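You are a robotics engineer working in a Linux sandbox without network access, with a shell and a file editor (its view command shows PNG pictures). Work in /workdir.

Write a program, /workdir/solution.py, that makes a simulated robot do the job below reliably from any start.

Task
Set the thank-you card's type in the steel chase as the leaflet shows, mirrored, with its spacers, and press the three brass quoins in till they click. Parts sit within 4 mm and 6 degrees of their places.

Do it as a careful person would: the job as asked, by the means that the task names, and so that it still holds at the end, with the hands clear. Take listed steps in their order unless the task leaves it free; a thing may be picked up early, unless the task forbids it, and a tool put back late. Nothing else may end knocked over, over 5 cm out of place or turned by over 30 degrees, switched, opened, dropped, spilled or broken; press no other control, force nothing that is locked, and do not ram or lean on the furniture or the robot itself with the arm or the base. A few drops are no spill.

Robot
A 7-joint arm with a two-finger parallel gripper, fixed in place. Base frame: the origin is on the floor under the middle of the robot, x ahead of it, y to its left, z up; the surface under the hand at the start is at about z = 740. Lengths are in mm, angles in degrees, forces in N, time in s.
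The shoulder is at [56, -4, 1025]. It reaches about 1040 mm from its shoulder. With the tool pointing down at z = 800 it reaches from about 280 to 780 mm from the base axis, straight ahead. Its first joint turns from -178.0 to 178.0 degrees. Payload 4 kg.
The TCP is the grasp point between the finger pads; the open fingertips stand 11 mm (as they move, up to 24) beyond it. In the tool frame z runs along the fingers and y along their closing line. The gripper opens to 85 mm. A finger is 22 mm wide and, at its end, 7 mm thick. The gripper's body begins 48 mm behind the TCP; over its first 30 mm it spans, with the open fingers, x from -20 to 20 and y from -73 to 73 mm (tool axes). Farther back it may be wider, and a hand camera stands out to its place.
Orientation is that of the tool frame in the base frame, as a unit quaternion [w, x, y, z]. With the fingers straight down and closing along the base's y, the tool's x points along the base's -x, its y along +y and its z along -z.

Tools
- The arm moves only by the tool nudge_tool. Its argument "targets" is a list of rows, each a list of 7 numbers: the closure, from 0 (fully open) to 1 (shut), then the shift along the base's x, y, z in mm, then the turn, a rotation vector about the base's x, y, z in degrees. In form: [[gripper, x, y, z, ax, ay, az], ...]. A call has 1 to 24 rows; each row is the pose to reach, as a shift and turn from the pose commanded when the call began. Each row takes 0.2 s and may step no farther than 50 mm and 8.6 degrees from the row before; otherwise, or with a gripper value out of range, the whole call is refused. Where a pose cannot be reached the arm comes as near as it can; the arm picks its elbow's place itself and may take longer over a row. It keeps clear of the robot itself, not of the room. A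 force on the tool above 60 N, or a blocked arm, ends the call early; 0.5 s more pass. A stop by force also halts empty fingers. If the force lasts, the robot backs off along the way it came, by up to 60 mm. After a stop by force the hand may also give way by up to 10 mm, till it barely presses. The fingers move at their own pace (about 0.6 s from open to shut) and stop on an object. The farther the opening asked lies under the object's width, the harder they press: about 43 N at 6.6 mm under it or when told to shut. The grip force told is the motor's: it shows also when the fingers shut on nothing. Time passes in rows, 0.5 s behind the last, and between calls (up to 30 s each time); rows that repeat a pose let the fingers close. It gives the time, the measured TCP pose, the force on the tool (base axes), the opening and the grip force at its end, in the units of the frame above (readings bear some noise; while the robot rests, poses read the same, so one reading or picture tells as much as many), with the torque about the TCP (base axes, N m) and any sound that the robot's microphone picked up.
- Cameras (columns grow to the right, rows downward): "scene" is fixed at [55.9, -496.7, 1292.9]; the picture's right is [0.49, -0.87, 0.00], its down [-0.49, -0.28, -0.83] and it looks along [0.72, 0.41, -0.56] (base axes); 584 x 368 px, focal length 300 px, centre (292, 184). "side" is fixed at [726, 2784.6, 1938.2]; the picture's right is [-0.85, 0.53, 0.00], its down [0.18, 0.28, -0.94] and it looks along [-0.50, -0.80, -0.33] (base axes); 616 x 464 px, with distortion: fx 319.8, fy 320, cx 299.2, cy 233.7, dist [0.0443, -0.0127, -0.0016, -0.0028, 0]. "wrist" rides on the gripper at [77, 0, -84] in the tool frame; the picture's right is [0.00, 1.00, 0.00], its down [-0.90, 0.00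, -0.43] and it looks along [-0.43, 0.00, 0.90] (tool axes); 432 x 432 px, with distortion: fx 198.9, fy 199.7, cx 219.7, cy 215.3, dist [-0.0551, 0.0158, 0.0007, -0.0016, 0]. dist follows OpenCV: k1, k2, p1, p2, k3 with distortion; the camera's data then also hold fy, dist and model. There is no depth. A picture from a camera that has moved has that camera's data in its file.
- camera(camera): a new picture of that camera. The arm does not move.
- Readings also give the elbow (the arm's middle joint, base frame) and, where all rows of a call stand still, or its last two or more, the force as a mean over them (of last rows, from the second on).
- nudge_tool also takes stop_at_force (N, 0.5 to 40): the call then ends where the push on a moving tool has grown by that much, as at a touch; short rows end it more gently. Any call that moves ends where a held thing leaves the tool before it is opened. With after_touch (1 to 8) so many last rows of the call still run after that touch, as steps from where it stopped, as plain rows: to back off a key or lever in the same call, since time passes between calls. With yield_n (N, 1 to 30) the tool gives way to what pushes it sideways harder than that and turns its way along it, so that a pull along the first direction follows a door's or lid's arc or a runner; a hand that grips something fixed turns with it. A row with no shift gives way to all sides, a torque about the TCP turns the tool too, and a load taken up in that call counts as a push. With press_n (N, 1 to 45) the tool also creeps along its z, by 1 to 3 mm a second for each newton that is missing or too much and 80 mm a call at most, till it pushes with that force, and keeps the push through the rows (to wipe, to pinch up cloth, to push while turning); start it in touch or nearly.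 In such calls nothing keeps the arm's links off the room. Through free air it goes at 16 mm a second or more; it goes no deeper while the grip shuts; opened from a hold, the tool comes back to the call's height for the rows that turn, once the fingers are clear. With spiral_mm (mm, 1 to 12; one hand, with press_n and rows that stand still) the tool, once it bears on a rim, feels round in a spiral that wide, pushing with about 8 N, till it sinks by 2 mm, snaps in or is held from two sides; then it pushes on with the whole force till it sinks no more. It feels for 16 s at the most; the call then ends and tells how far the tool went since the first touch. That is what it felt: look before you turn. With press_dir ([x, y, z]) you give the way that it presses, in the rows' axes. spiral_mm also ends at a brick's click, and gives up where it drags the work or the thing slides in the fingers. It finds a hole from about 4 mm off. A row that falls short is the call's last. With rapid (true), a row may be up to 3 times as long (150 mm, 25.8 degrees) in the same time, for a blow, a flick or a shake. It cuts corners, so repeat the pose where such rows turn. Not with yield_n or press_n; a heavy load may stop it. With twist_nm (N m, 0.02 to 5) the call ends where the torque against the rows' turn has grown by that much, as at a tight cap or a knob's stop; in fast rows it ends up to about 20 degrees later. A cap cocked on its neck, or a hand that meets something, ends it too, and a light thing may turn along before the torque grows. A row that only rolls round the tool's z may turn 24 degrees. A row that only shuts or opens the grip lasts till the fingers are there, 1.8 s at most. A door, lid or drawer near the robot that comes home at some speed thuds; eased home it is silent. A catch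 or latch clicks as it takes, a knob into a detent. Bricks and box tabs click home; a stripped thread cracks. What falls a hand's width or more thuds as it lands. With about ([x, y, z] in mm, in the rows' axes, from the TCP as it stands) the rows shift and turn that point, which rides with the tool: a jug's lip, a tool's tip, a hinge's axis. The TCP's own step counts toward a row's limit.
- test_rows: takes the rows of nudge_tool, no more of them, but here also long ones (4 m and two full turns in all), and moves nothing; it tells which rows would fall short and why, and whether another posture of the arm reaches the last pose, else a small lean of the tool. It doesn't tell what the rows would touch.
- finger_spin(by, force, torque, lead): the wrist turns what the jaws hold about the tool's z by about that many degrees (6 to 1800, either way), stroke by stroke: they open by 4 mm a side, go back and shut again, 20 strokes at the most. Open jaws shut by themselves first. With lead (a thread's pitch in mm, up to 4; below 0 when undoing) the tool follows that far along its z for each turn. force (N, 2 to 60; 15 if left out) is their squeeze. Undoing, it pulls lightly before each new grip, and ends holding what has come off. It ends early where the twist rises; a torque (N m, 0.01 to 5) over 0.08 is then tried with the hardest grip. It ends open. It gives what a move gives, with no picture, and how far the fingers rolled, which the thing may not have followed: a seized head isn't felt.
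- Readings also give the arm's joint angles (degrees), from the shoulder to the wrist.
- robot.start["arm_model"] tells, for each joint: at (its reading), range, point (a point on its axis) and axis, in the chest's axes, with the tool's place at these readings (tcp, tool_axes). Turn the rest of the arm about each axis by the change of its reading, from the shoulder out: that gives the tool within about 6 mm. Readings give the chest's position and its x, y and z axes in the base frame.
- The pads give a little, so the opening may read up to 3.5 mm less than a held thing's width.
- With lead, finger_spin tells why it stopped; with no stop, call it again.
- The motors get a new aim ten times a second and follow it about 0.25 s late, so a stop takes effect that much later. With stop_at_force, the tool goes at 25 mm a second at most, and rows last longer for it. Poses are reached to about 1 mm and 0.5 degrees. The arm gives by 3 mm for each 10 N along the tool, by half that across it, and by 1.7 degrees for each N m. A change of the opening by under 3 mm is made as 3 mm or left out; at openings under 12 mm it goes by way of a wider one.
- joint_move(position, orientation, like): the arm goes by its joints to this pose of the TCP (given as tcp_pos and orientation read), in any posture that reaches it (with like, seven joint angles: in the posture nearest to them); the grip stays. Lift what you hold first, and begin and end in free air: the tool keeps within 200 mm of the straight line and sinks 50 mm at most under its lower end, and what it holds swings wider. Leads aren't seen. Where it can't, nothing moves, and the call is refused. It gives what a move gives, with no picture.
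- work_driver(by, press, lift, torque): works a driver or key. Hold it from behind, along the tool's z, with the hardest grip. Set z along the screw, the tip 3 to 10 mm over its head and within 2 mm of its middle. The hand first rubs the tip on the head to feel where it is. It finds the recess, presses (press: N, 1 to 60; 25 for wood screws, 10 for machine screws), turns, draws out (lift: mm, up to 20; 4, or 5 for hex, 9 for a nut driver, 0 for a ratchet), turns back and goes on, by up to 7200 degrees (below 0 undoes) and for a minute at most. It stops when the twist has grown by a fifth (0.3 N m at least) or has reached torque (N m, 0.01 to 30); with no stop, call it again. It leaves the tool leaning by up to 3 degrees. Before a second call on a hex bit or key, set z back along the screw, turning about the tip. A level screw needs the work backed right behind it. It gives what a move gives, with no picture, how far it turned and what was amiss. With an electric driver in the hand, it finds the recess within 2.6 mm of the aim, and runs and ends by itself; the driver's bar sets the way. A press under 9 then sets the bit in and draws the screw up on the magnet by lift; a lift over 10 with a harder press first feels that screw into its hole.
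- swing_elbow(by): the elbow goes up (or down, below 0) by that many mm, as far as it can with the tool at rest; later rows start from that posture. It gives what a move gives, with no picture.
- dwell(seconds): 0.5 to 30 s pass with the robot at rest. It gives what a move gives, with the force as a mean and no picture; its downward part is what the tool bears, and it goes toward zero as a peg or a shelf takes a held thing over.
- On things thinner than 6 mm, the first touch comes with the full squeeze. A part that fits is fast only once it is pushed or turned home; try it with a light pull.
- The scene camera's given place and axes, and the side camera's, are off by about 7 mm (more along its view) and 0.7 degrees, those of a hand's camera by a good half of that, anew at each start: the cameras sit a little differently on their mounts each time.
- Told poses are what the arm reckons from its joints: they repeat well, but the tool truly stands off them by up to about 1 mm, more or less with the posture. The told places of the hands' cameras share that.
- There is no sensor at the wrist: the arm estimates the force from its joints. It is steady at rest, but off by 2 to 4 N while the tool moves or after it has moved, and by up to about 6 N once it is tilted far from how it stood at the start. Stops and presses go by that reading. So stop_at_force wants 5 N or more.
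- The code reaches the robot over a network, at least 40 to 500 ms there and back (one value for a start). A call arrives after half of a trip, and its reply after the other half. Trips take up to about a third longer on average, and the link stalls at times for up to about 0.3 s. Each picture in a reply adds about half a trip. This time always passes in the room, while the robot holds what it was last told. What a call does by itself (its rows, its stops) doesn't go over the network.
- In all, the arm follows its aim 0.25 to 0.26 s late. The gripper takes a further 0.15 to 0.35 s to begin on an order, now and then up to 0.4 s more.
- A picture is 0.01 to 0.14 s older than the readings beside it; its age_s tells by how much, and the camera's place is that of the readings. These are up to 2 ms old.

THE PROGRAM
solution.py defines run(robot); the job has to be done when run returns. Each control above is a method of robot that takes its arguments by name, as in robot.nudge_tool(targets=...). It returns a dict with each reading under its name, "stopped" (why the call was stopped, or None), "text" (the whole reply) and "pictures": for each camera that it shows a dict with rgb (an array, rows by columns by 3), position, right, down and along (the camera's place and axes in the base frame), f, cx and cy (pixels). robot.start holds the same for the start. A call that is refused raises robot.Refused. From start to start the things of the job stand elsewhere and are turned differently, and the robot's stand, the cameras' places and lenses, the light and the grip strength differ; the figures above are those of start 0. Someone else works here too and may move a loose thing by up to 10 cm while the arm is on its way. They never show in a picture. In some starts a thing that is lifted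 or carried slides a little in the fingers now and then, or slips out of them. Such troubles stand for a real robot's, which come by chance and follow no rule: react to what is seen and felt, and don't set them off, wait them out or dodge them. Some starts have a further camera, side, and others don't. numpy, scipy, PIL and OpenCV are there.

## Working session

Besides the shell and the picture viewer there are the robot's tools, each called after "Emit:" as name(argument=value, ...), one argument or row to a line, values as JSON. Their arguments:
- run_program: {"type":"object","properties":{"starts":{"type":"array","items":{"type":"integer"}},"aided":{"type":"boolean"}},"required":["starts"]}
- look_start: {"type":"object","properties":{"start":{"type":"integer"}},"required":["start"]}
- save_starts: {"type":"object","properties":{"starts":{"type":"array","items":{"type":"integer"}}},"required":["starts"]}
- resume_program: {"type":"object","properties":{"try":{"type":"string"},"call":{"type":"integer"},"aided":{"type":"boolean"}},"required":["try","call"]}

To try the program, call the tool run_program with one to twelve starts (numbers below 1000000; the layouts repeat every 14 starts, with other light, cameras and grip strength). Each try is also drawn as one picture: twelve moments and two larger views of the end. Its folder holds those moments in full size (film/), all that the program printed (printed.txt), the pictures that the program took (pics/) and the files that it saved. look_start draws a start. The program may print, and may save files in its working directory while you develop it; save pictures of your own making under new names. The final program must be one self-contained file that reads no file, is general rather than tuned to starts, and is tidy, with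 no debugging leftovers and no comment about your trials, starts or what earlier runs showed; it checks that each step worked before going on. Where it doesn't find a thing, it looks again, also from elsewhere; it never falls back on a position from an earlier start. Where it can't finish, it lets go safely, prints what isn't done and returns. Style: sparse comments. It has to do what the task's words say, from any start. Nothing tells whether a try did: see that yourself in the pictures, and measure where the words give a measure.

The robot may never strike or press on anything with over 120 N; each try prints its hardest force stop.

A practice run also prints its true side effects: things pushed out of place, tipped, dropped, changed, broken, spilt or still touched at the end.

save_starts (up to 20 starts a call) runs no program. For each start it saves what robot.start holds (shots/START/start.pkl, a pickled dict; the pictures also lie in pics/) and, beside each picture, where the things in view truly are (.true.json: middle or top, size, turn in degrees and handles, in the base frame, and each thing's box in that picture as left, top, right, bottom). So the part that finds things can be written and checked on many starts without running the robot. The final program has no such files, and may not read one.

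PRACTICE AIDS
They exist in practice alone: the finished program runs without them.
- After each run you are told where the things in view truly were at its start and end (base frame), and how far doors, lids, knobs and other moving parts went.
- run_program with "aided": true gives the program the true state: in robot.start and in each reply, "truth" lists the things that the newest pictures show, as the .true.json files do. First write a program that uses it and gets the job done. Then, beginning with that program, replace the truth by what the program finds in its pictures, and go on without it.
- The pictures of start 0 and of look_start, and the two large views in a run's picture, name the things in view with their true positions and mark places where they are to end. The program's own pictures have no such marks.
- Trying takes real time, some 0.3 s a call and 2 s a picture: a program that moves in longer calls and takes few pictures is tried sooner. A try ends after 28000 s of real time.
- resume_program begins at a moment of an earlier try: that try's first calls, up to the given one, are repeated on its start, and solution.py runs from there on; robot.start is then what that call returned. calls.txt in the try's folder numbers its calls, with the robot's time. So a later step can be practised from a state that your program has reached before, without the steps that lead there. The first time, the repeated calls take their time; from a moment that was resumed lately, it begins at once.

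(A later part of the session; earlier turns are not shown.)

View /workdir/v/a.png

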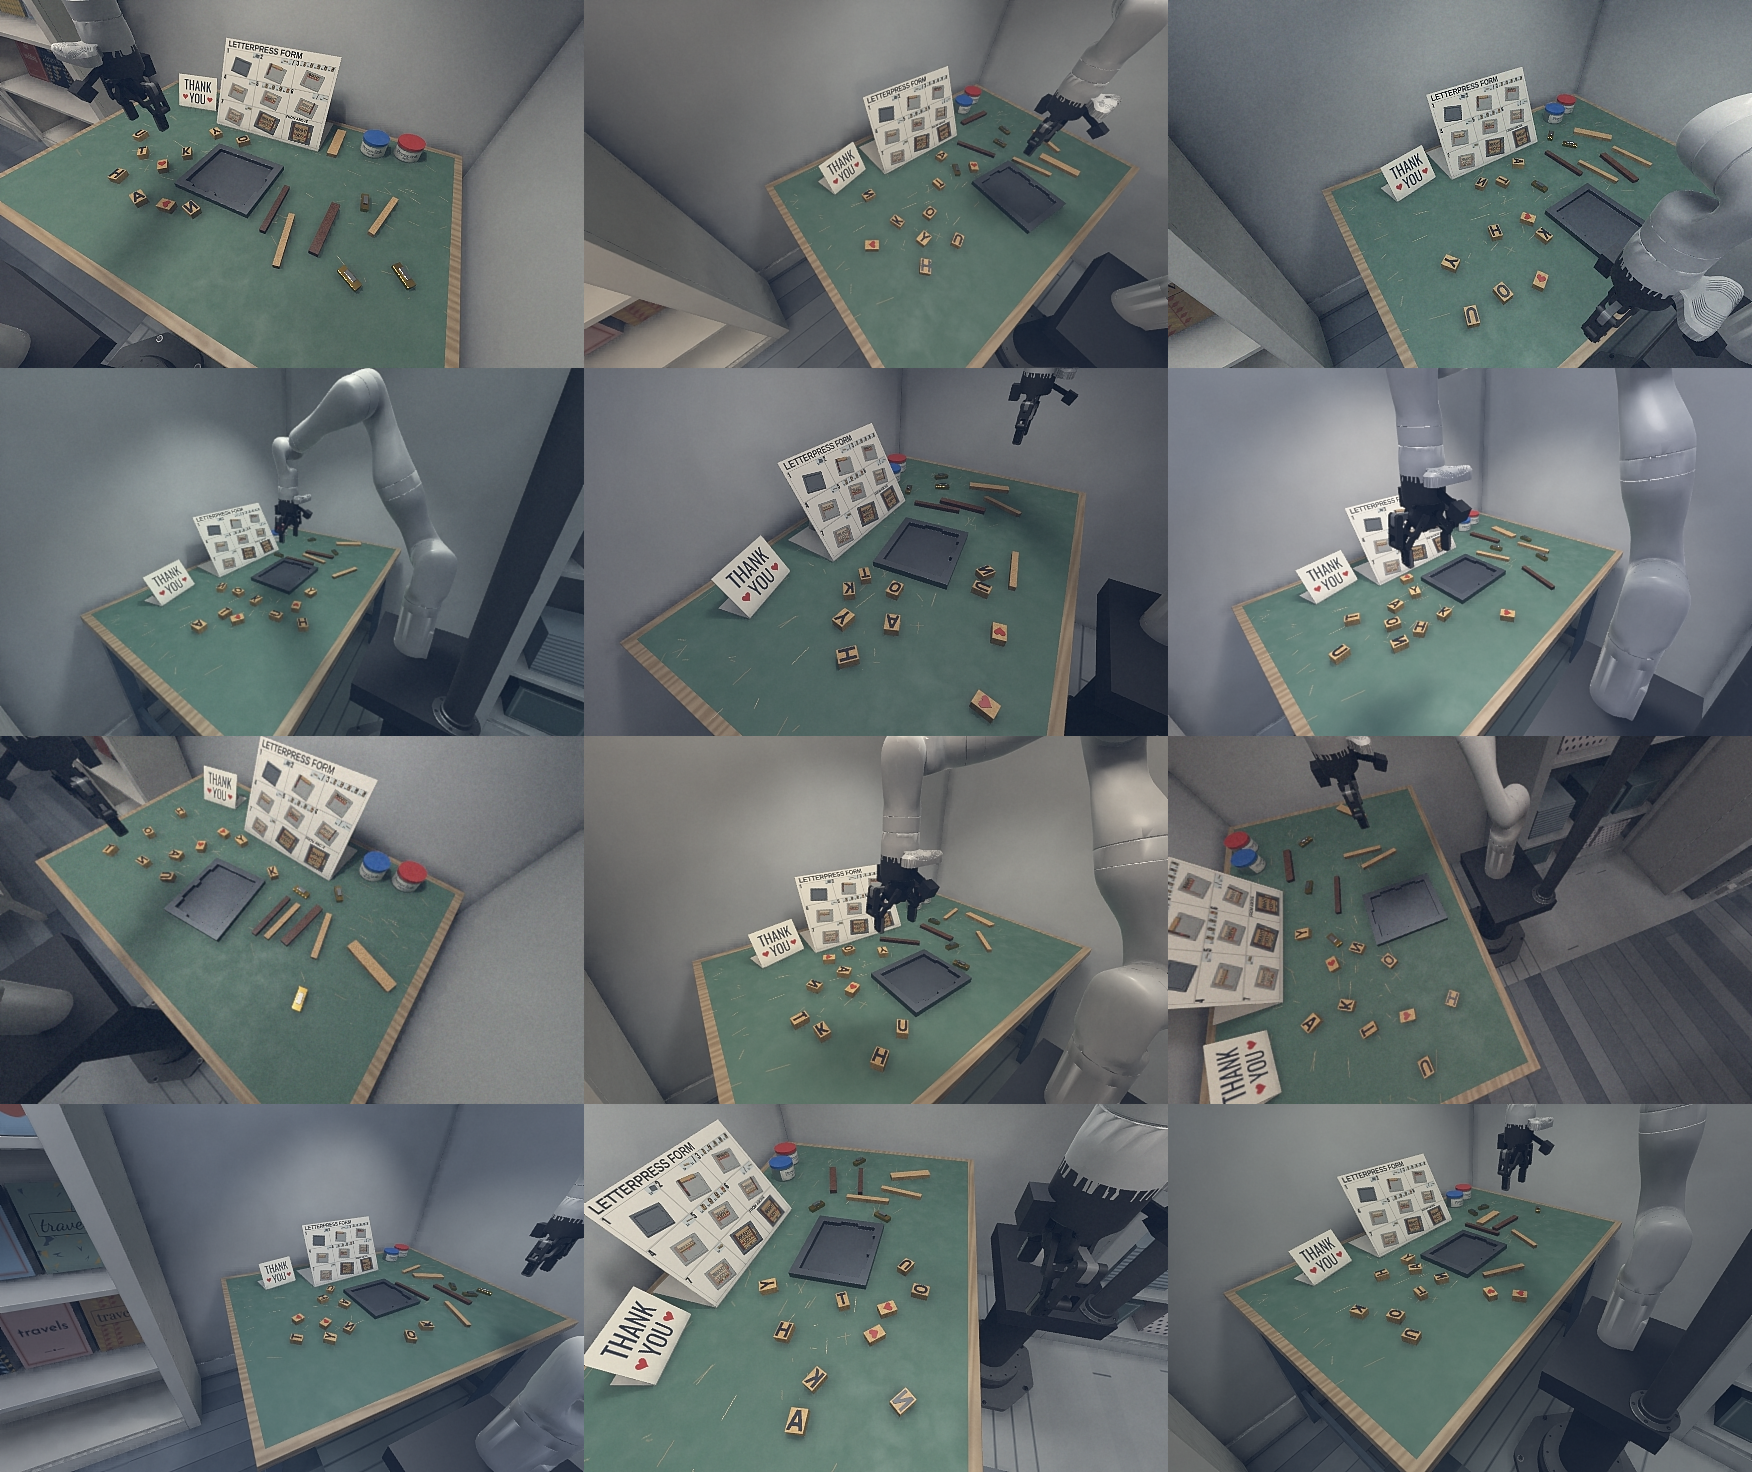

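Emit:
look_start(
  start=1,
)

```text
time: 0.0
tcp_pos: [505.5, -11.1, 987.7]
orientation: [0.0, 0.0, 1.0, 0.0]
wrist_force: [0.0, 0.0, 0.0]
ft_torque: [0.0, 0.0, 0.0]
width: 85.3
grip_force: 0.1
joint angles: [-36.5, 32.0, -56.0, 89.4, 27.2, 73.3, 156.6]
elbow: [230.0, -137.0, 1384.9]
chest position: [0.0, 0.1, 1024.9]
chest axes: [[1.0, -0.0004, 0.0], [0.0004, 1.0, 0.0], [0.0, 0.0, 1.0]]
pictures: runs/002_start1/pics/000_scene.png, runs/002_start1/pics/000_wrist.png
```

```bash
cd /workdir; cat > base.py <<'E'
import numpy as np, cv2, pickle
from scipy.spatial.transform import Rotation as Rot
DOWN=np.array([[-1.,0,0],[0,1,0],[0,0,-1]])
def rz(a): return Rot.from_euler('z',a,degrees=True).as_matrix()
def ry(a): return Rot.from_euler('y',a,degrees=True).as_matrix()
def rx(a): return Rot.from_euler('x',a,degrees=True).as_matrix()
def qmat(q): return Rot.from_quat([q[1],q[2],q[3],q[0]]).as_matrix()
class Arm:
    def __init__(s,robot):
        s.r=robot; s.last=robot.start
        s.p=np.array(robot.start['tcp_pos'],float); s.R=qmat(robot.start['orientation']); s.g=1-robot.start['width']/85.
        s.g=min(1,max(0,s.g)); s.log=[]
    def go(s,p=None,R=None,g=None,step=45,hold=0,**kw):
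        p=s.p if p is None else np.array(p,float); R=s.R if R is None else R; g=s.g if g is None else g
        d=p-s.p; rv=Rot.from_matrix(R@s.R.T).as_rotvec(degrees=True)
        n=max(1,int(np.ceil(max(np.linalg.norm(d)/step,np.linalg.norm(rv)/8.3))))
        calls=int(np.ceil(n/20)); m=int(np.ceil(n/calls))
        for c in range(calls):
            rows=[[g,*(d*k/m/calls),*(rv*k/m/calls)] for k in range(1,m+1)]
            rows+=[rows[-1]]*hold
            s.last=s.r.nudge_tool(targets=[[float(x) for x in r] for r in rows],**kw)
        s.p,s.R,s.g=p,R,g
        L=s.last
        print('go',np.round(p,1),'->',L['tcp_pos'],'F',L['wrist_force'],'w',L['width'],L['grip_force'],L['stopped'],'angerr',round(np.degrees(Rot.from_matrix(qmat(L['orientation'])@R.T).magnitude()),2),L['joint angles'],list(L.get('pictures',{})))
        return L
    def pic(s,name='wrist'):
        r=s.r.camera(camera=name); s.log.append(r); return r
E
cat base.py > solution.py; cat >> solution.py <<'E'
def run(robot):
    a=Arm(robot)
    print(a.go([500,40,1050],DOWN)['text'])
    print(a.pic()['text'])
    R=ry(-35)@DOWN
    a.go([700,40,1000],R); a.pic()
    for y in (170,40,-90):
        a.go([790,y,1000],R); a.pic()
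        a.go([760,y,900],R); a.pic()
    a.go([600,0,1000],DOWN)
    R=ry(25)@DOWN
    a.go([446,35,900],R); a.pic()
    a.go([500,35,830],DOWN); a.pic()
    a.go([690,-460,900],DOWN); a.pic()
    a.go([690,-460,800],DOWN); a.pic()
    a.go([740,-460,800],DOWN); a.pic()
    a.go([690,-460,800],rz(90)@DOWN); a.pic()
    pickle.dump(a.log,open('log.pkl','wb'))
E
```

```text
(no output)
```

Emit:
run_program(
  starts=[0],
  aided=true,
)

```text
start 0: the program ran to its end; ended at 36 s after 29 calls; force stops 0; side effects: none; picture: runs/003_start0/film.png
truly, at the start (base frame, mm): steel chase middle [446.0, 35.0, 749.0], turned -41.0 degrees; wide dark spacer middle [750.0, -139.0, 747.0], turned 110.0 degrees; narrow dark spacer middle [592.0, -192.0, 747.0], turned 4.0 degrees; wide pale spacer middle [547.0, -511.0, 747.0], turned -32.0 degrees; letter t type middle [560.0, 488.0, 752.0], turned -46.0 degrees; letter h type middle [625.0, 246.0, 752.0], turned -108.0 degrees; letter a type middle [696.0, 74.0, 752.0], turned -14.0 degrees; letter n type middle [620.0, 375.0, 752.0], turned -11.0 degrees; letter k type middle [762.0, 79.0, 752.0], turned 93.0 degrees; narrow pale spacer middle [608.0, -272.0, 747.0], turned 4.0 degrees; heart ornament middle [472.0, 318.0, 752.0], turned 144.0 degrees; letter y type middle [659.0, -96.0, 752.0], turned 155.0 degrees; letter o type middle [750.0, 171.0, 752.0], turned -109.0 degrees; letter u type middle [785.0, 379.0, 752.0], turned -134.0 degrees; heart ornament middle [732.0, 279.0, 752.0], turned 90.0 degrees; narrow pale spacer middle [553.0, -357.0, 747.0], turned -22.0 degrees
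truly, at the end (base frame, mm): steel chase middle [446.0, 35.0, 749.0], turned -41.0 degrees; wide dark spacer middle [750.0, -139.0, 747.0], turned 110.0 degrees; narrow dark spacer middle [592.0, -192.0, 747.0], turned 4.0 degrees; wide pale spacer middle [547.0, -511.0, 747.0], turned -32.0 degrees; letter t type middle [560.0, 488.0, 752.0], turned -46.0 degrees; letter h type middle [625.0, 246.0, 752.0], turned -108.0 degrees; letter a type middle [696.0, 74.0, 752.0], turned -14.0 degrees; letter n type middle [620.0, 375.0, 752.0], turned -11.0 degrees; letter k type middle [762.0, 79.0, 752.0], turned 93.0 degrees; narrow pale spacer middle [608.0, -272.0, 747.0], turned 4.0 degrees; heart ornament middle [472.0, 318.0, 752.0], turned 144.0 degrees; letter y type middle [659.0, -96.0, 752.0], turned 155.0 degrees; letter o type middle [750.0, 171.0, 752.0], turned -109.0 degrees; letter u type middle [785.0, 379.0, 752.0], turned -134.0 degrees; heart ornament middle [732.0, 279.0, 752.0], turned 90.0 degrees; narrow pale spacer middle [553.0, -357.0, 747.0], turned -22.0 degrees
 angerr 0.2 [-37.4, 43.4, -86.3, 81.6, 43.3, 93.6, 135.7] []
time: 1.3
tcp_pos: [500.0, 40.5, 1049.6]
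orientation: [-0.001, 0.001, 1.0, 0.001]
wrist_force: [-1.1, -1.2, 1.0]
ft_torque: [0.13, -0.32, 0.1]
width: 85.1
grip_force: 0.1
joint angles: [-37.4, 43.4, -86.3, 81.6, 43.3, 93.6, 135.7]
elbow: [279.2, -182.1, 1334.9]
joints allow a turn about the tool's z of: [350.0, -50.0]
chest position: [-0.1, 0.0, 1024.8]
chest axes: [[1.0, 0.0, 0.0], [0.0, 1.0, 0.0], [0.0, 0.0, 1.0]]
taken
go [ 700.   40. 1000.] -> [699.6, 40.5, 999.6] F [-0.2, 0.1, 0.0] w 85.1 0.1 None angerr 0.34 [-34.6, 48.9, -76.2, 90.1, 77.5, 57.6, 122.8] []
go [ 790.  170. 1000.] -> [789.6, 170.3, 999.7] F [0.1, -0.6, -0.1] w 85.1 0.0 None angerr 0.23 [-9.1, 56.9, -68.5, 64.0, 79.1, 65.4, 125.7] []
go [760. 170. 900.] -> [759.8, 169.7, 899.2] F [-0.5, -0.6, -0.3] w 85.1 0.0 None angerr 0.2 [-11.4, 60.0, -63.1, 79.6, 88.6, 56.3, 109.5] []
go [ 790.   40. 1000.] -> [790.2, 39.9, 1000.0] F [0.0, -0.8, 0.0] w 85.1 0.0 None angerr 0.26 [-25.7, 56.4, -72.7, 70.1, 76.7, 60.8, 135.0] []
go [760.  40. 900.] -> [760.0, 40.0, 899.5] F [-0.7, -1.0, -0.9] w 85.1 0.0 None angerr 0.12 [-27.9, 59.3, -65.9, 85.4, 87.7, 50.3, 118.8] []
go [ 790.  -90. 1000.] -> [790.3, -89.3, 1000.4] F [0.9, -0.5, -0.4] w 85.1 0.1 None angerr 0.31 [-38.8, 58.7, -76.2, 68.6, 72.9, 58.8, 149.6] []
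go [760. -90. 900.] -> [759.6, -89.6, 900.3] F [-0.6, -0.8, 1.0] w 85.1 0.1 None angerr 0.3 [-42.4, 61.8, -69.5, 84.2, 83.7, 47.0, 135.2] []
go [ 600.    0. 1000.] -> [600.1, -0.1, 999.9] F [-1.9, 0.1, -0.6] w 85.1 0.1 None angerr 0.28 [-30.5, 52.7, -76.4, 67.1, 50.7, 93.5, 146.9] []
go [446.  35. 900.] -> [445.9, 34.1, 900.0] F [-1.0, 0.6, -0.7] w 85.1 0.0 None angerr 0.21 [-30.3, 60.0, -72.9, 84.7, 39.9, 95.7, 134.7] []
go [500.  35. 830.] -> [500.1, 34.5, 829.8] F [-0.8, -0.3, 0.6] w 85.1 0.1 None angerr 0.16 [-35.1, 57.2, -70.8, 103.2, 59.6, 66.9, 124.1] []
go [ 690. -460.  900.] -> [626.3, -295.2, 875.5] F [-1.2, 0.5, -0.2] w 85.1 0.1 None angerr 0.11 [-48.5, 81.1, -102.4, 52.1, 90.5, 105.1, 175.5] []
go [ 690. -460.  800.] -> [626.1, -295.6, 775.7] F [-0.5, 0.6, 0.0] w 85.1 0.0 None angerr 0.11 [-50.9, 87.8, -95.4, 57.9, 91.1, 95.6, 172.9] []
go [ 740. -460.  800.] -> [645.3, -295.7, 776.2] F [-1.0, 0.3, 0.2] w 85.1 0.0 None angerr 0.58 [-47.7, 87.4, -94.6, 51.9, 90.8, 95.2, 175.2] []
go [ 690. -460.  800.] -> [645.1, -295.7, 776.1] F [-1.2, 0.1, 0.1] w 85.1 0.2 None angerr 90.57 [-47.9, 87.4, -94.6, 52.2, 90.8, 95.1, 175.1] []
```

```bash
cd /workdir; ls runs/003_start0 runs/003_start0/pics; cat runs/003_start0/calls.txt | head -40; cat > mont.py <<'E'
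import sys,cv2,numpy as np
def mont(files,out,cols=3,scale=1.5,rot=False):
    ims=[cv2.imread(f) if isinstance(f,str) else f for f in files]
    ims=[cv2.resize(i[::-1,::-1] if rot else i,None,fx=scale,fy=scale,interpolation=cv2.INTER_CUBIC) for i in ims]
    h=max(i.shape[0] for i in ims); w=max(i.shape[1] for i in ims)
    ims=[cv2.copyMakeBorder(i,0,h-i.shape[0],0,w-i.shape[1],0) for i in ims]
    while len(ims)%cols: ims.append(np.zeros_like(ims[0]))
    cv2.imwrite(out,np.vstack([np.hstack(ims[i:i+cols]) for i in range(0,len(ims),cols)]))
if __name__=='__main__':
    mont(sys.argv[5:],sys.argv[1],int(sys.argv[2]),float(sys.argv[3]),int(sys.argv[4]))
E
python3 mont.py v/a.png 3 1.4 1 $(ls runs/003_start0/pics/*wrist.png | sed -n 3,11p)
```

```text
runs/003_start0:
calls.txt
film
film.png
log.pkl
pics
printed.txt
solution.py

runs/003_start0/pics:
000_scene.json
000_scene.png
000_side.json
000_side.png
000_wrist.json
000_wrist.png
002_wrist.json
002_wrist.png
004_wrist.json
004_wrist.png
007_wrist.json
007_wrist.png
009_wrist.json
009_wrist.png
011_wrist.json
011_wrist.png
014_wrist.json
014_wrist.png
016_wrist.json
016_wrist.png
018_wrist.json
018_wrist.png
022_wrist.json
022_wrist.png
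025_wrist.json
025_wrist.png
027_wrist.json
027_wrist.png
030_wrist.json
030_wrist.png
032_wrist.json
032_wrist.png
034_wrist.json
034_wrist.png
1 1.3 s nudge_tool
2 1.6 s camera
3 3.9 s nudge_tool
4 4.3 s camera
5 6.5 s nudge_tool
6 6.8 s camera
7 8.6 s nudge_tool
8 9.1 s camera
9 10.9 s nudge_tool
10 11.3 s camera
11 13.1 s nudge_tool
12 13.5 s camera
13 15.3 s nudge_tool
14 15.7 s camera
15 17.4 s nudge_tool
16 17.7 s camera
17 20.6 s nudge_tool
18 22.8 s nudge_tool
19 23.1 s camera
20 25.8 s nudge_tool
21 26.1 s camera
22 30.1 s nudge_tool
23 30.5 s camera
24 32.1 s nudge_tool
25 32.5 s camera
26 33.7 s nudge_tool
27 34.1 s camera
28 35.3 s nudge_tool
29 35.7 s camera
```

View /workdir/v/a.png

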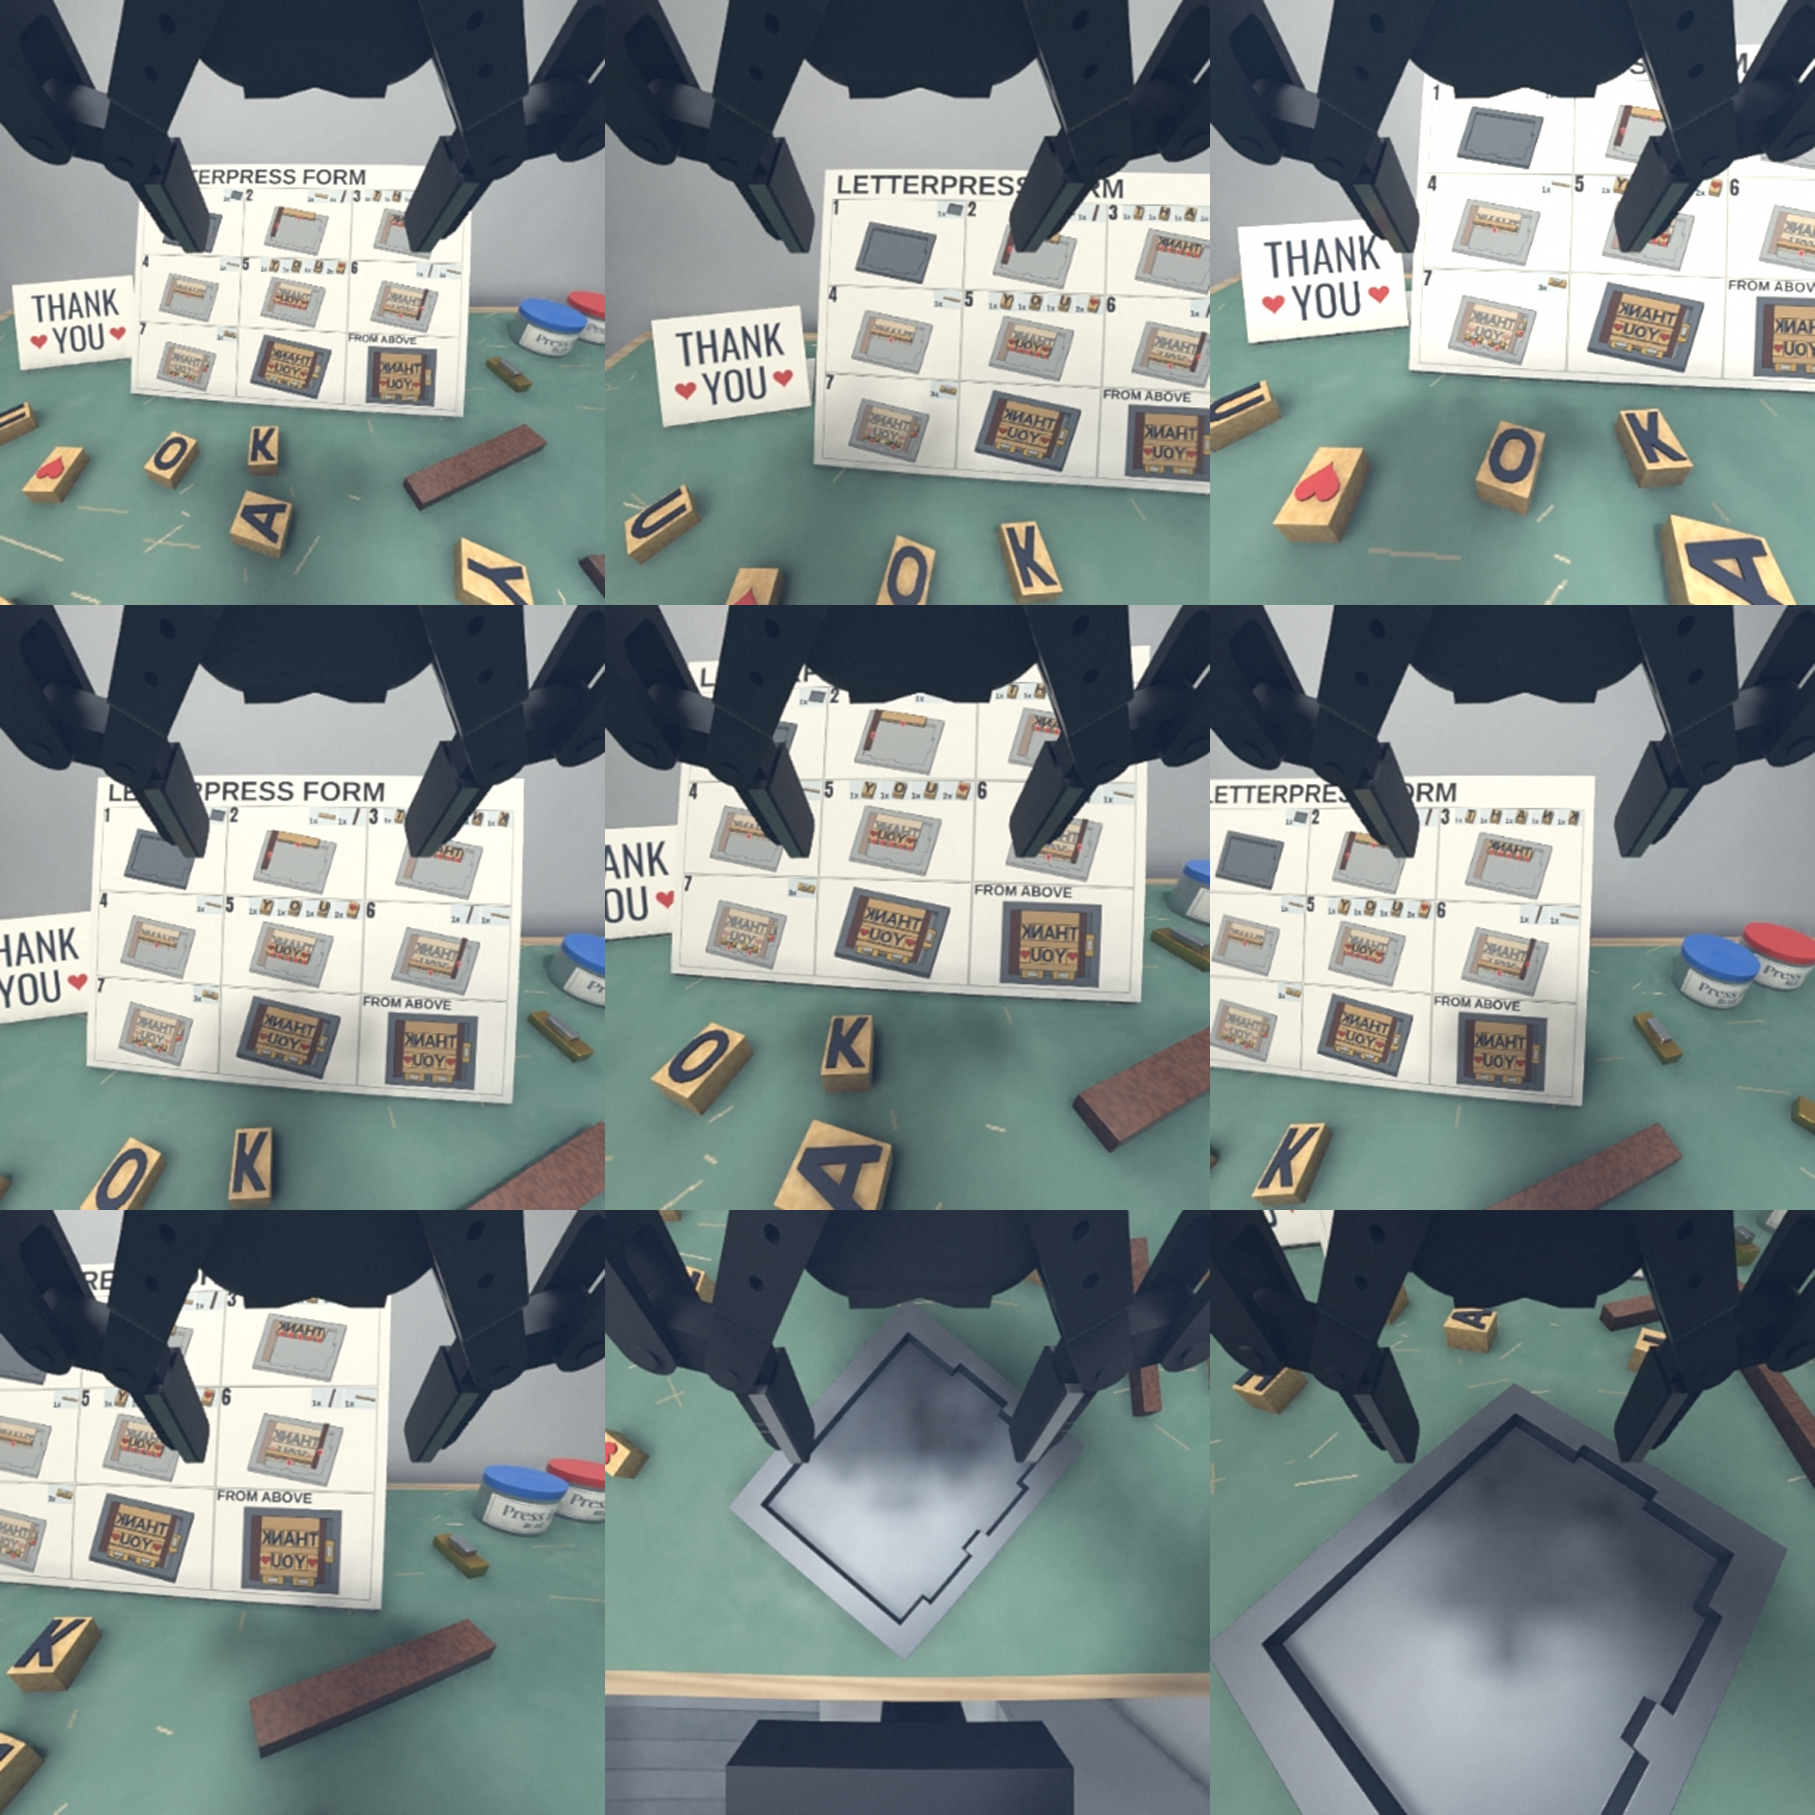

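```bash
cd /workdir; cat > geo.py <<'E'
import cv2,numpy as np,json
def Kof(c): return np.array([[c['f'],0,c['cx']],[0,c.get('fy',c['f']),c['cy']],[0,0,1.]])
def ray(c,u,v):
    p=cv2.undistortPoints(np.array([[[u,v]]],float),Kof(c),np.array(c.get('dist',[0]*5),float))[0,0]
    return np.array(c['position'],float),p[0]*np.array(c['right'])+p[1]*np.array(c['down'])+np.array(c['along'])
def hit(c,u,v,z):
    o,d=ray(c,u,v); return o+d*(z-o[2])/d[2]
def tri(rs):
    A=0;b=0
    for o,d in rs:
        d=d/np.linalg.norm(d);M=np.eye(3)-np.outer(d,d);A=A+M;b=b+M@o
    return np.linalg.solve(A,b)
def load(f):
    c=json.load(open(f.replace('.png','.json'))); c['rgb']=cv2.imread(f)[:,:,::-1].copy()
    for k in ('position','right','down','along'): c[k]=np.array(c[k])
    return c
def proj(c,P):
    P=np.asarray(P,float); Q=(P-c['position'])@np.array([c['right'],c['down'],c['along']]).T
    x=Q[...,0]/Q[...,2];y=Q[...,1]/Q[...,2];k1,k2,p1,p2,k3=c.get('dist',[0]*5)
    r2=x*x+y*y;g=1+r2*(k1+r2*(k2+r2*k3))
    return np.stack([c['f']*(x*g+2*p1*x*y+p2*(r2+2*x*x))+c['cx'],c.get('fy',c['f'])*(y*g+p1*(r2+2*y*y)+2*p2*x*y)+c['cy']],-1)
def rect(c,o,ex,ey,w,h,res):
    u,v=np.meshgrid(np.arange(int(w/res))*res,np.arange(int(h/res))*res)
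    P=np.array(o)+u[...,None]*np.array(ex)+v[...,None]*np.array(ey)
    m=proj(c,P).astype(np.float32)
    return cv2.remap(c['rgb'],m[...,0],m[...,1],cv2.INTER_CUBIC)
E
cat > t3.py <<'E'
from geo import *
import glob
fs=sorted(glob.glob('runs/003_start0/pics/*wrist.png'))[2:]
C=[load(f) for f in fs]
def R(i,X,Y):
    X-=605*(i%3);Y-=605*(i//3)
    return ray(C[i],431-(X/1.4-.14),431-(Y/1.4-.14))
TL=tri([R(1,826,170),R(3,98,777)]);TR=tri([R(3,523,779),R(5,1594,776),R(4,1149,646)])
BL=tri([R(1,814,464),R(3,87,1066),R(4,672,973)]);BR=tri([R(3,512,1103),R(5,1582,1105),R(6,381,1608)])
print(TL,TR,BL,BR)
E
python3 t3.py
```

```text
[ 988.26711917  246.87384488 1005.7031477 ] [ 954.47783479 -169.84179713 1006.77951741] [839.90073847 258.53911658 745.0960829 ] [ 805.53531551 -159.22293989  748.31535142]
```

```bash
cd /workdir; cat base.py > solution.py; cat >> solution.py <<'E'
def run(robot):
    a=Arm(robot)
    a.go([500,40,1050],DOWN)
    TL=np.array([988.3,246.9,1005.7]);TR=np.array([954.5,-169.8,1006.8]);BL=np.array([839.9,258.5,745.1])
    ex=(TR-TL)/419;ey=(BL-TL)/300;n=np.cross(ey,ex);n/=np.linalg.norm(n);print(n)
    R=rz(-4.7)@ry(-60)@DOWN
    a.go([700,40,1050],R)
    for j in range(3):
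        for i in (range(3) if j%2==0 else range(2,-1,-1)):
            c=TL+ex*(75+135*i)+ey*(75+88*j)
            cam=c+n*112+ey*10
            a.go(cam-R@np.array([77,0,-84]),R);a.pic()
    a.go([700,-100,1000],R)
    a.go([600,-100,1000],rz(60)@DOWN)
    a.go([690,-460,900]); a.pic()
    a.go([690,-460,790]); a.pic()
    a.go([715,-420,790]); a.pic()
    a.go([690,-460,790],rz(0)@DOWN); a.pic()
    a.go([690,-460,790],rz(120)@DOWN); a.pic()
    a.go([690,-460,790],rz(180)@DOWN); a.pic()
    pickle.dump(a.log,open('log.pkl','wb'))
E
```

```text
(no output)
```

Emit:
run_program(
  starts=[0],
  aided=true,
)

```text
start 0: the program ran to its end; ended at 51 s after 34 calls; force stops 0; side effects: none; picture: runs/004_start0/film.png
truly, at the start (base frame, mm): steel chase middle [446.0, 35.0, 749.0], turned -41.0 degrees; wide dark spacer middle [750.0, -139.0, 747.0], turned 110.0 degrees; narrow dark spacer middle [592.0, -192.0, 747.0], turned 4.0 degrees; wide pale spacer middle [547.0, -511.0, 747.0], turned -32.0 degrees; letter t type middle [560.0, 488.0, 752.0], turned -46.0 degrees; letter h type middle [625.0, 246.0, 752.0], turned -108.0 degrees; letter a type middle [696.0, 74.0, 752.0], turned -14.0 degrees; letter n type middle [620.0, 375.0, 752.0], turned -11.0 degrees; letter k type middle [762.0, 79.0, 752.0], turned 93.0 degrees; narrow pale spacer middle [608.0, -272.0, 747.0], turned 4.0 degrees; heart ornament middle [472.0, 318.0, 752.0], turned 144.0 degrees; letter y type middle [659.0, -96.0, 752.0], turned 155.0 degrees; letter o type middle [750.0, 171.0, 752.0], turned -109.0 degrees; letter u type middle [785.0, 379.0, 752.0], turned -134.0 degrees; heart ornament middle [732.0, 279.0, 752.0], turned 90.0 degrees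; narrow pale spacer middle [553.0, -357.0, 747.0], turned -22.0 degrees
truly, at the end (base frame, mm): steel chase middle [446.0, 35.0, 749.0], turned -41.0 degrees; wide dark spacer middle [750.0, -139.0, 747.0], turned 110.0 degrees; narrow dark spacer middle [592.0, -192.0, 747.0], turned 4.0 degrees; wide pale spacer middle [547.0, -511.0, 747.0], turned -32.0 degrees; letter t type middle [560.0, 488.0, 752.0], turned -46.0 degrees; letter h type middle [625.0, 246.0, 752.0], turned -108.0 degrees; letter a type middle [696.0, 74.0, 752.0], turned -14.0 degrees; letter n type middle [620.0, 375.0, 752.0], turned -11.0 degrees; letter k type middle [762.0, 79.0, 752.0], turned 93.0 degrees; narrow pale spacer middle [608.0, -272.0, 747.0], turned 4.0 degrees; heart ornament middle [472.0, 318.0, 752.0], turned 144.0 degrees; letter y type middle [659.0, -96.0, 752.0], turned 155.0 degrees; letter o type middle [750.0, 171.0, 752.0], turned -109.0 degrees; letter u type middle [785.0, 379.0, 752.0], turned -134.0 degrees; heart ornament middle [732.0, 279.0, 752.0], turned 90.0 degrees; narrow pale spacer middle [553.0, -357.0, 747.0], turned -22.0 degrees
5.9, 110.8, 116.4, 46.2, 74.6] []
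go [ 954.2  174.5 1012.3] -> [953.9, 174.1, 1012.0] F [-0.6, -1.1, 0.9] w 85.1 0.0 None angerr 0.2 [1.1, 66.7, -55.8, 46.8, 103.8, 47.2, 111.9] []
go [ 943.3   40.2 1012.6] -> [942.9, 41.6, 1011.7] F [-0.5, -1.9, 1.1] w 85.1 0.2 None angerr 0.1 [-15.3, 62.9, -57.1, 59.9, 105.2, 39.3, 110.8] []
go [ 932.4  -94.  1013. ] -> [932.5, -92.9, 1014.3] F [-0.1, -1.3, 0.0] w 85.1 0.0 None angerr 0.1 [-29.4, 62.6, -59.5, 62.6, 99.6, 31.1, 122.1] []
go [888.8 -90.6 936.6] -> [889.2, -90.6, 937.1] F [-1.9, -2.1, 1.4] w 85.1 0.0 None angerr 0.1 [-33.9, 65.2, -58.3, 77.9, 125.5, 32.0, 95.4] []
go [899.7  43.6 936.2] -> [900.2, 43.0, 935.8] F [0.0, -1.7, 1.0] w 85.1 0.2 None angerr 0.19 [-19.7, 66.4, -58.8, 75.3, 125.2, 43.6, 90.4] []
go [910.6 177.9 935.9] -> [911.3, 177.6, 936.4] F [-0.5, -1.5, 0.8] w 85.1 0.0 None angerr 0.1 [-3.6, 69.4, -58.1, 64.3, 121.2, 50.9, 91.8] []
go [867.1 181.3 859.4] -> [867.3, 181.4, 859.0] F [-0.4, -0.9, 1.6] w 85.1 0.1 None angerr 0.1 [-4.8, 73.1, -55.6, 76.3, 133.3, 55.6, 75.8] []
go [856.2  47.  859.8] -> [857.1, 45.8, 859.8] F [-1.2, -1.1, 1.8] w 85.1 0.0 None angerr 0.1 [-21.1, 70.4, -55.5, 86.7, 140.5, 48.6, 73.6] []
go [845.3 -87.2 860.1] -> [845.8, -86.3, 860.1] F [-1.1, -0.1, 1.1] w 85.1 0.1 None angerr 0.25 [-36.3, 69.5, -55.1, 89.3, 146.7, 37.2, 75.0] []
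go [ 700. -100. 1000.] -> [699.6, -100.5, 999.9] F [0.0, -0.6, 0.6] w 85.1 0.1 None angerr 0.1 [-53.4, 44.4, -64.3, 114.2, 136.1, 35.2, 71.0] []
go [ 600. -100. 1000.] -> [600.4, -100.4, 1000.1] F [0.3, 0.7, -0.1] w 85.1 0.0 None angerr 0.19 [3.6, 36.2, 27.7, 66.7, 163.7, -80.7, 81.8] []
go [ 690. -460.  900.] -> [664.9, -361.7, 926.7] F [-1.9, 1.1, 0.0] w 85.1 0.1 None angerr 0.15 [-30.2, 71.9, 36.1, 2.2, 144.3, -106.1, 91.4] []
go [ 690. -460.  790.] -> [664.8, -362.3, 817.3] F [-0.6, 0.3, 1.4] w 85.1 0.2 None angerr 0.15 [-22.9, 70.9, 38.0, 30.0, 144.2, -84.8, 100.8] []
go [ 715. -420.  790.] -> [689.6, -322.3, 816.2] F [-0.7, 0.6, -0.1] w 85.1 0.0 None angerr 0.28 [-19.3, 71.6, 38.4, 28.5, 143.8, -85.5, 96.4] []
go [ 690. -460.  790.] -> [664.3, -362.4, 816.2] F [0.1, 0.4, 0.1] w 85.1 0.0 None angerr 0.26 [-21.1, 71.8, 46.0, 30.8, 136.9, -85.8, 42.7] []
go [ 690. -460.  790.] -> [665.1, -362.3, 816.3] F [-1.2, 0.4, 0.5] w 85.1 0.0 None angerr 0.36 [-24.4, 70.5, 31.4, 29.5, 150.1, -84.0, 159.5] []
go [ 690. -460.  790.] -> [665.3, -362.1, 817.0] F [1.3, 0.0, -0.8] w 85.1 0.0 None angerr 36.98 [-29.9, 69.6, 5.4, 28.4, 174.6, -82.2, 175.6] []
```

```bash
cd /workdir; cat > t3.py <<'E'
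from geo import *
from mont import mont
import glob
fs=sorted(glob.glob('runs/004_start0/pics/*wrist.png'))[1:]
C=[load(f) for f in fs]
TL=np.array([988.3,246.9,1005.7]);TR=np.array([954.5,-169.8,1006.8]);BL=np.array([839.9,258.5,745.1])
ex=(TR-TL)/419;ey=(BL-TL)/300
ims={}
k=0
for j in range(3):
    for i in (range(3) if j%2==0 else range(2,-1,-1)):
        o=TL+ex*(3+135*i)+ey*(28+88*j)
        ims[j*3+i]=rect(C[k],o,ex,ey,145,95,1/6)[:,:,::-1];k+=1
mont([ims[i] for i in range(1,7)],'v/a.png',2,1)
mont([ims[i][20:,90:780] for i in (7,8)],'v/b.png',1,1.7)
E
python3 t3.py
```

```text
(no output)
```

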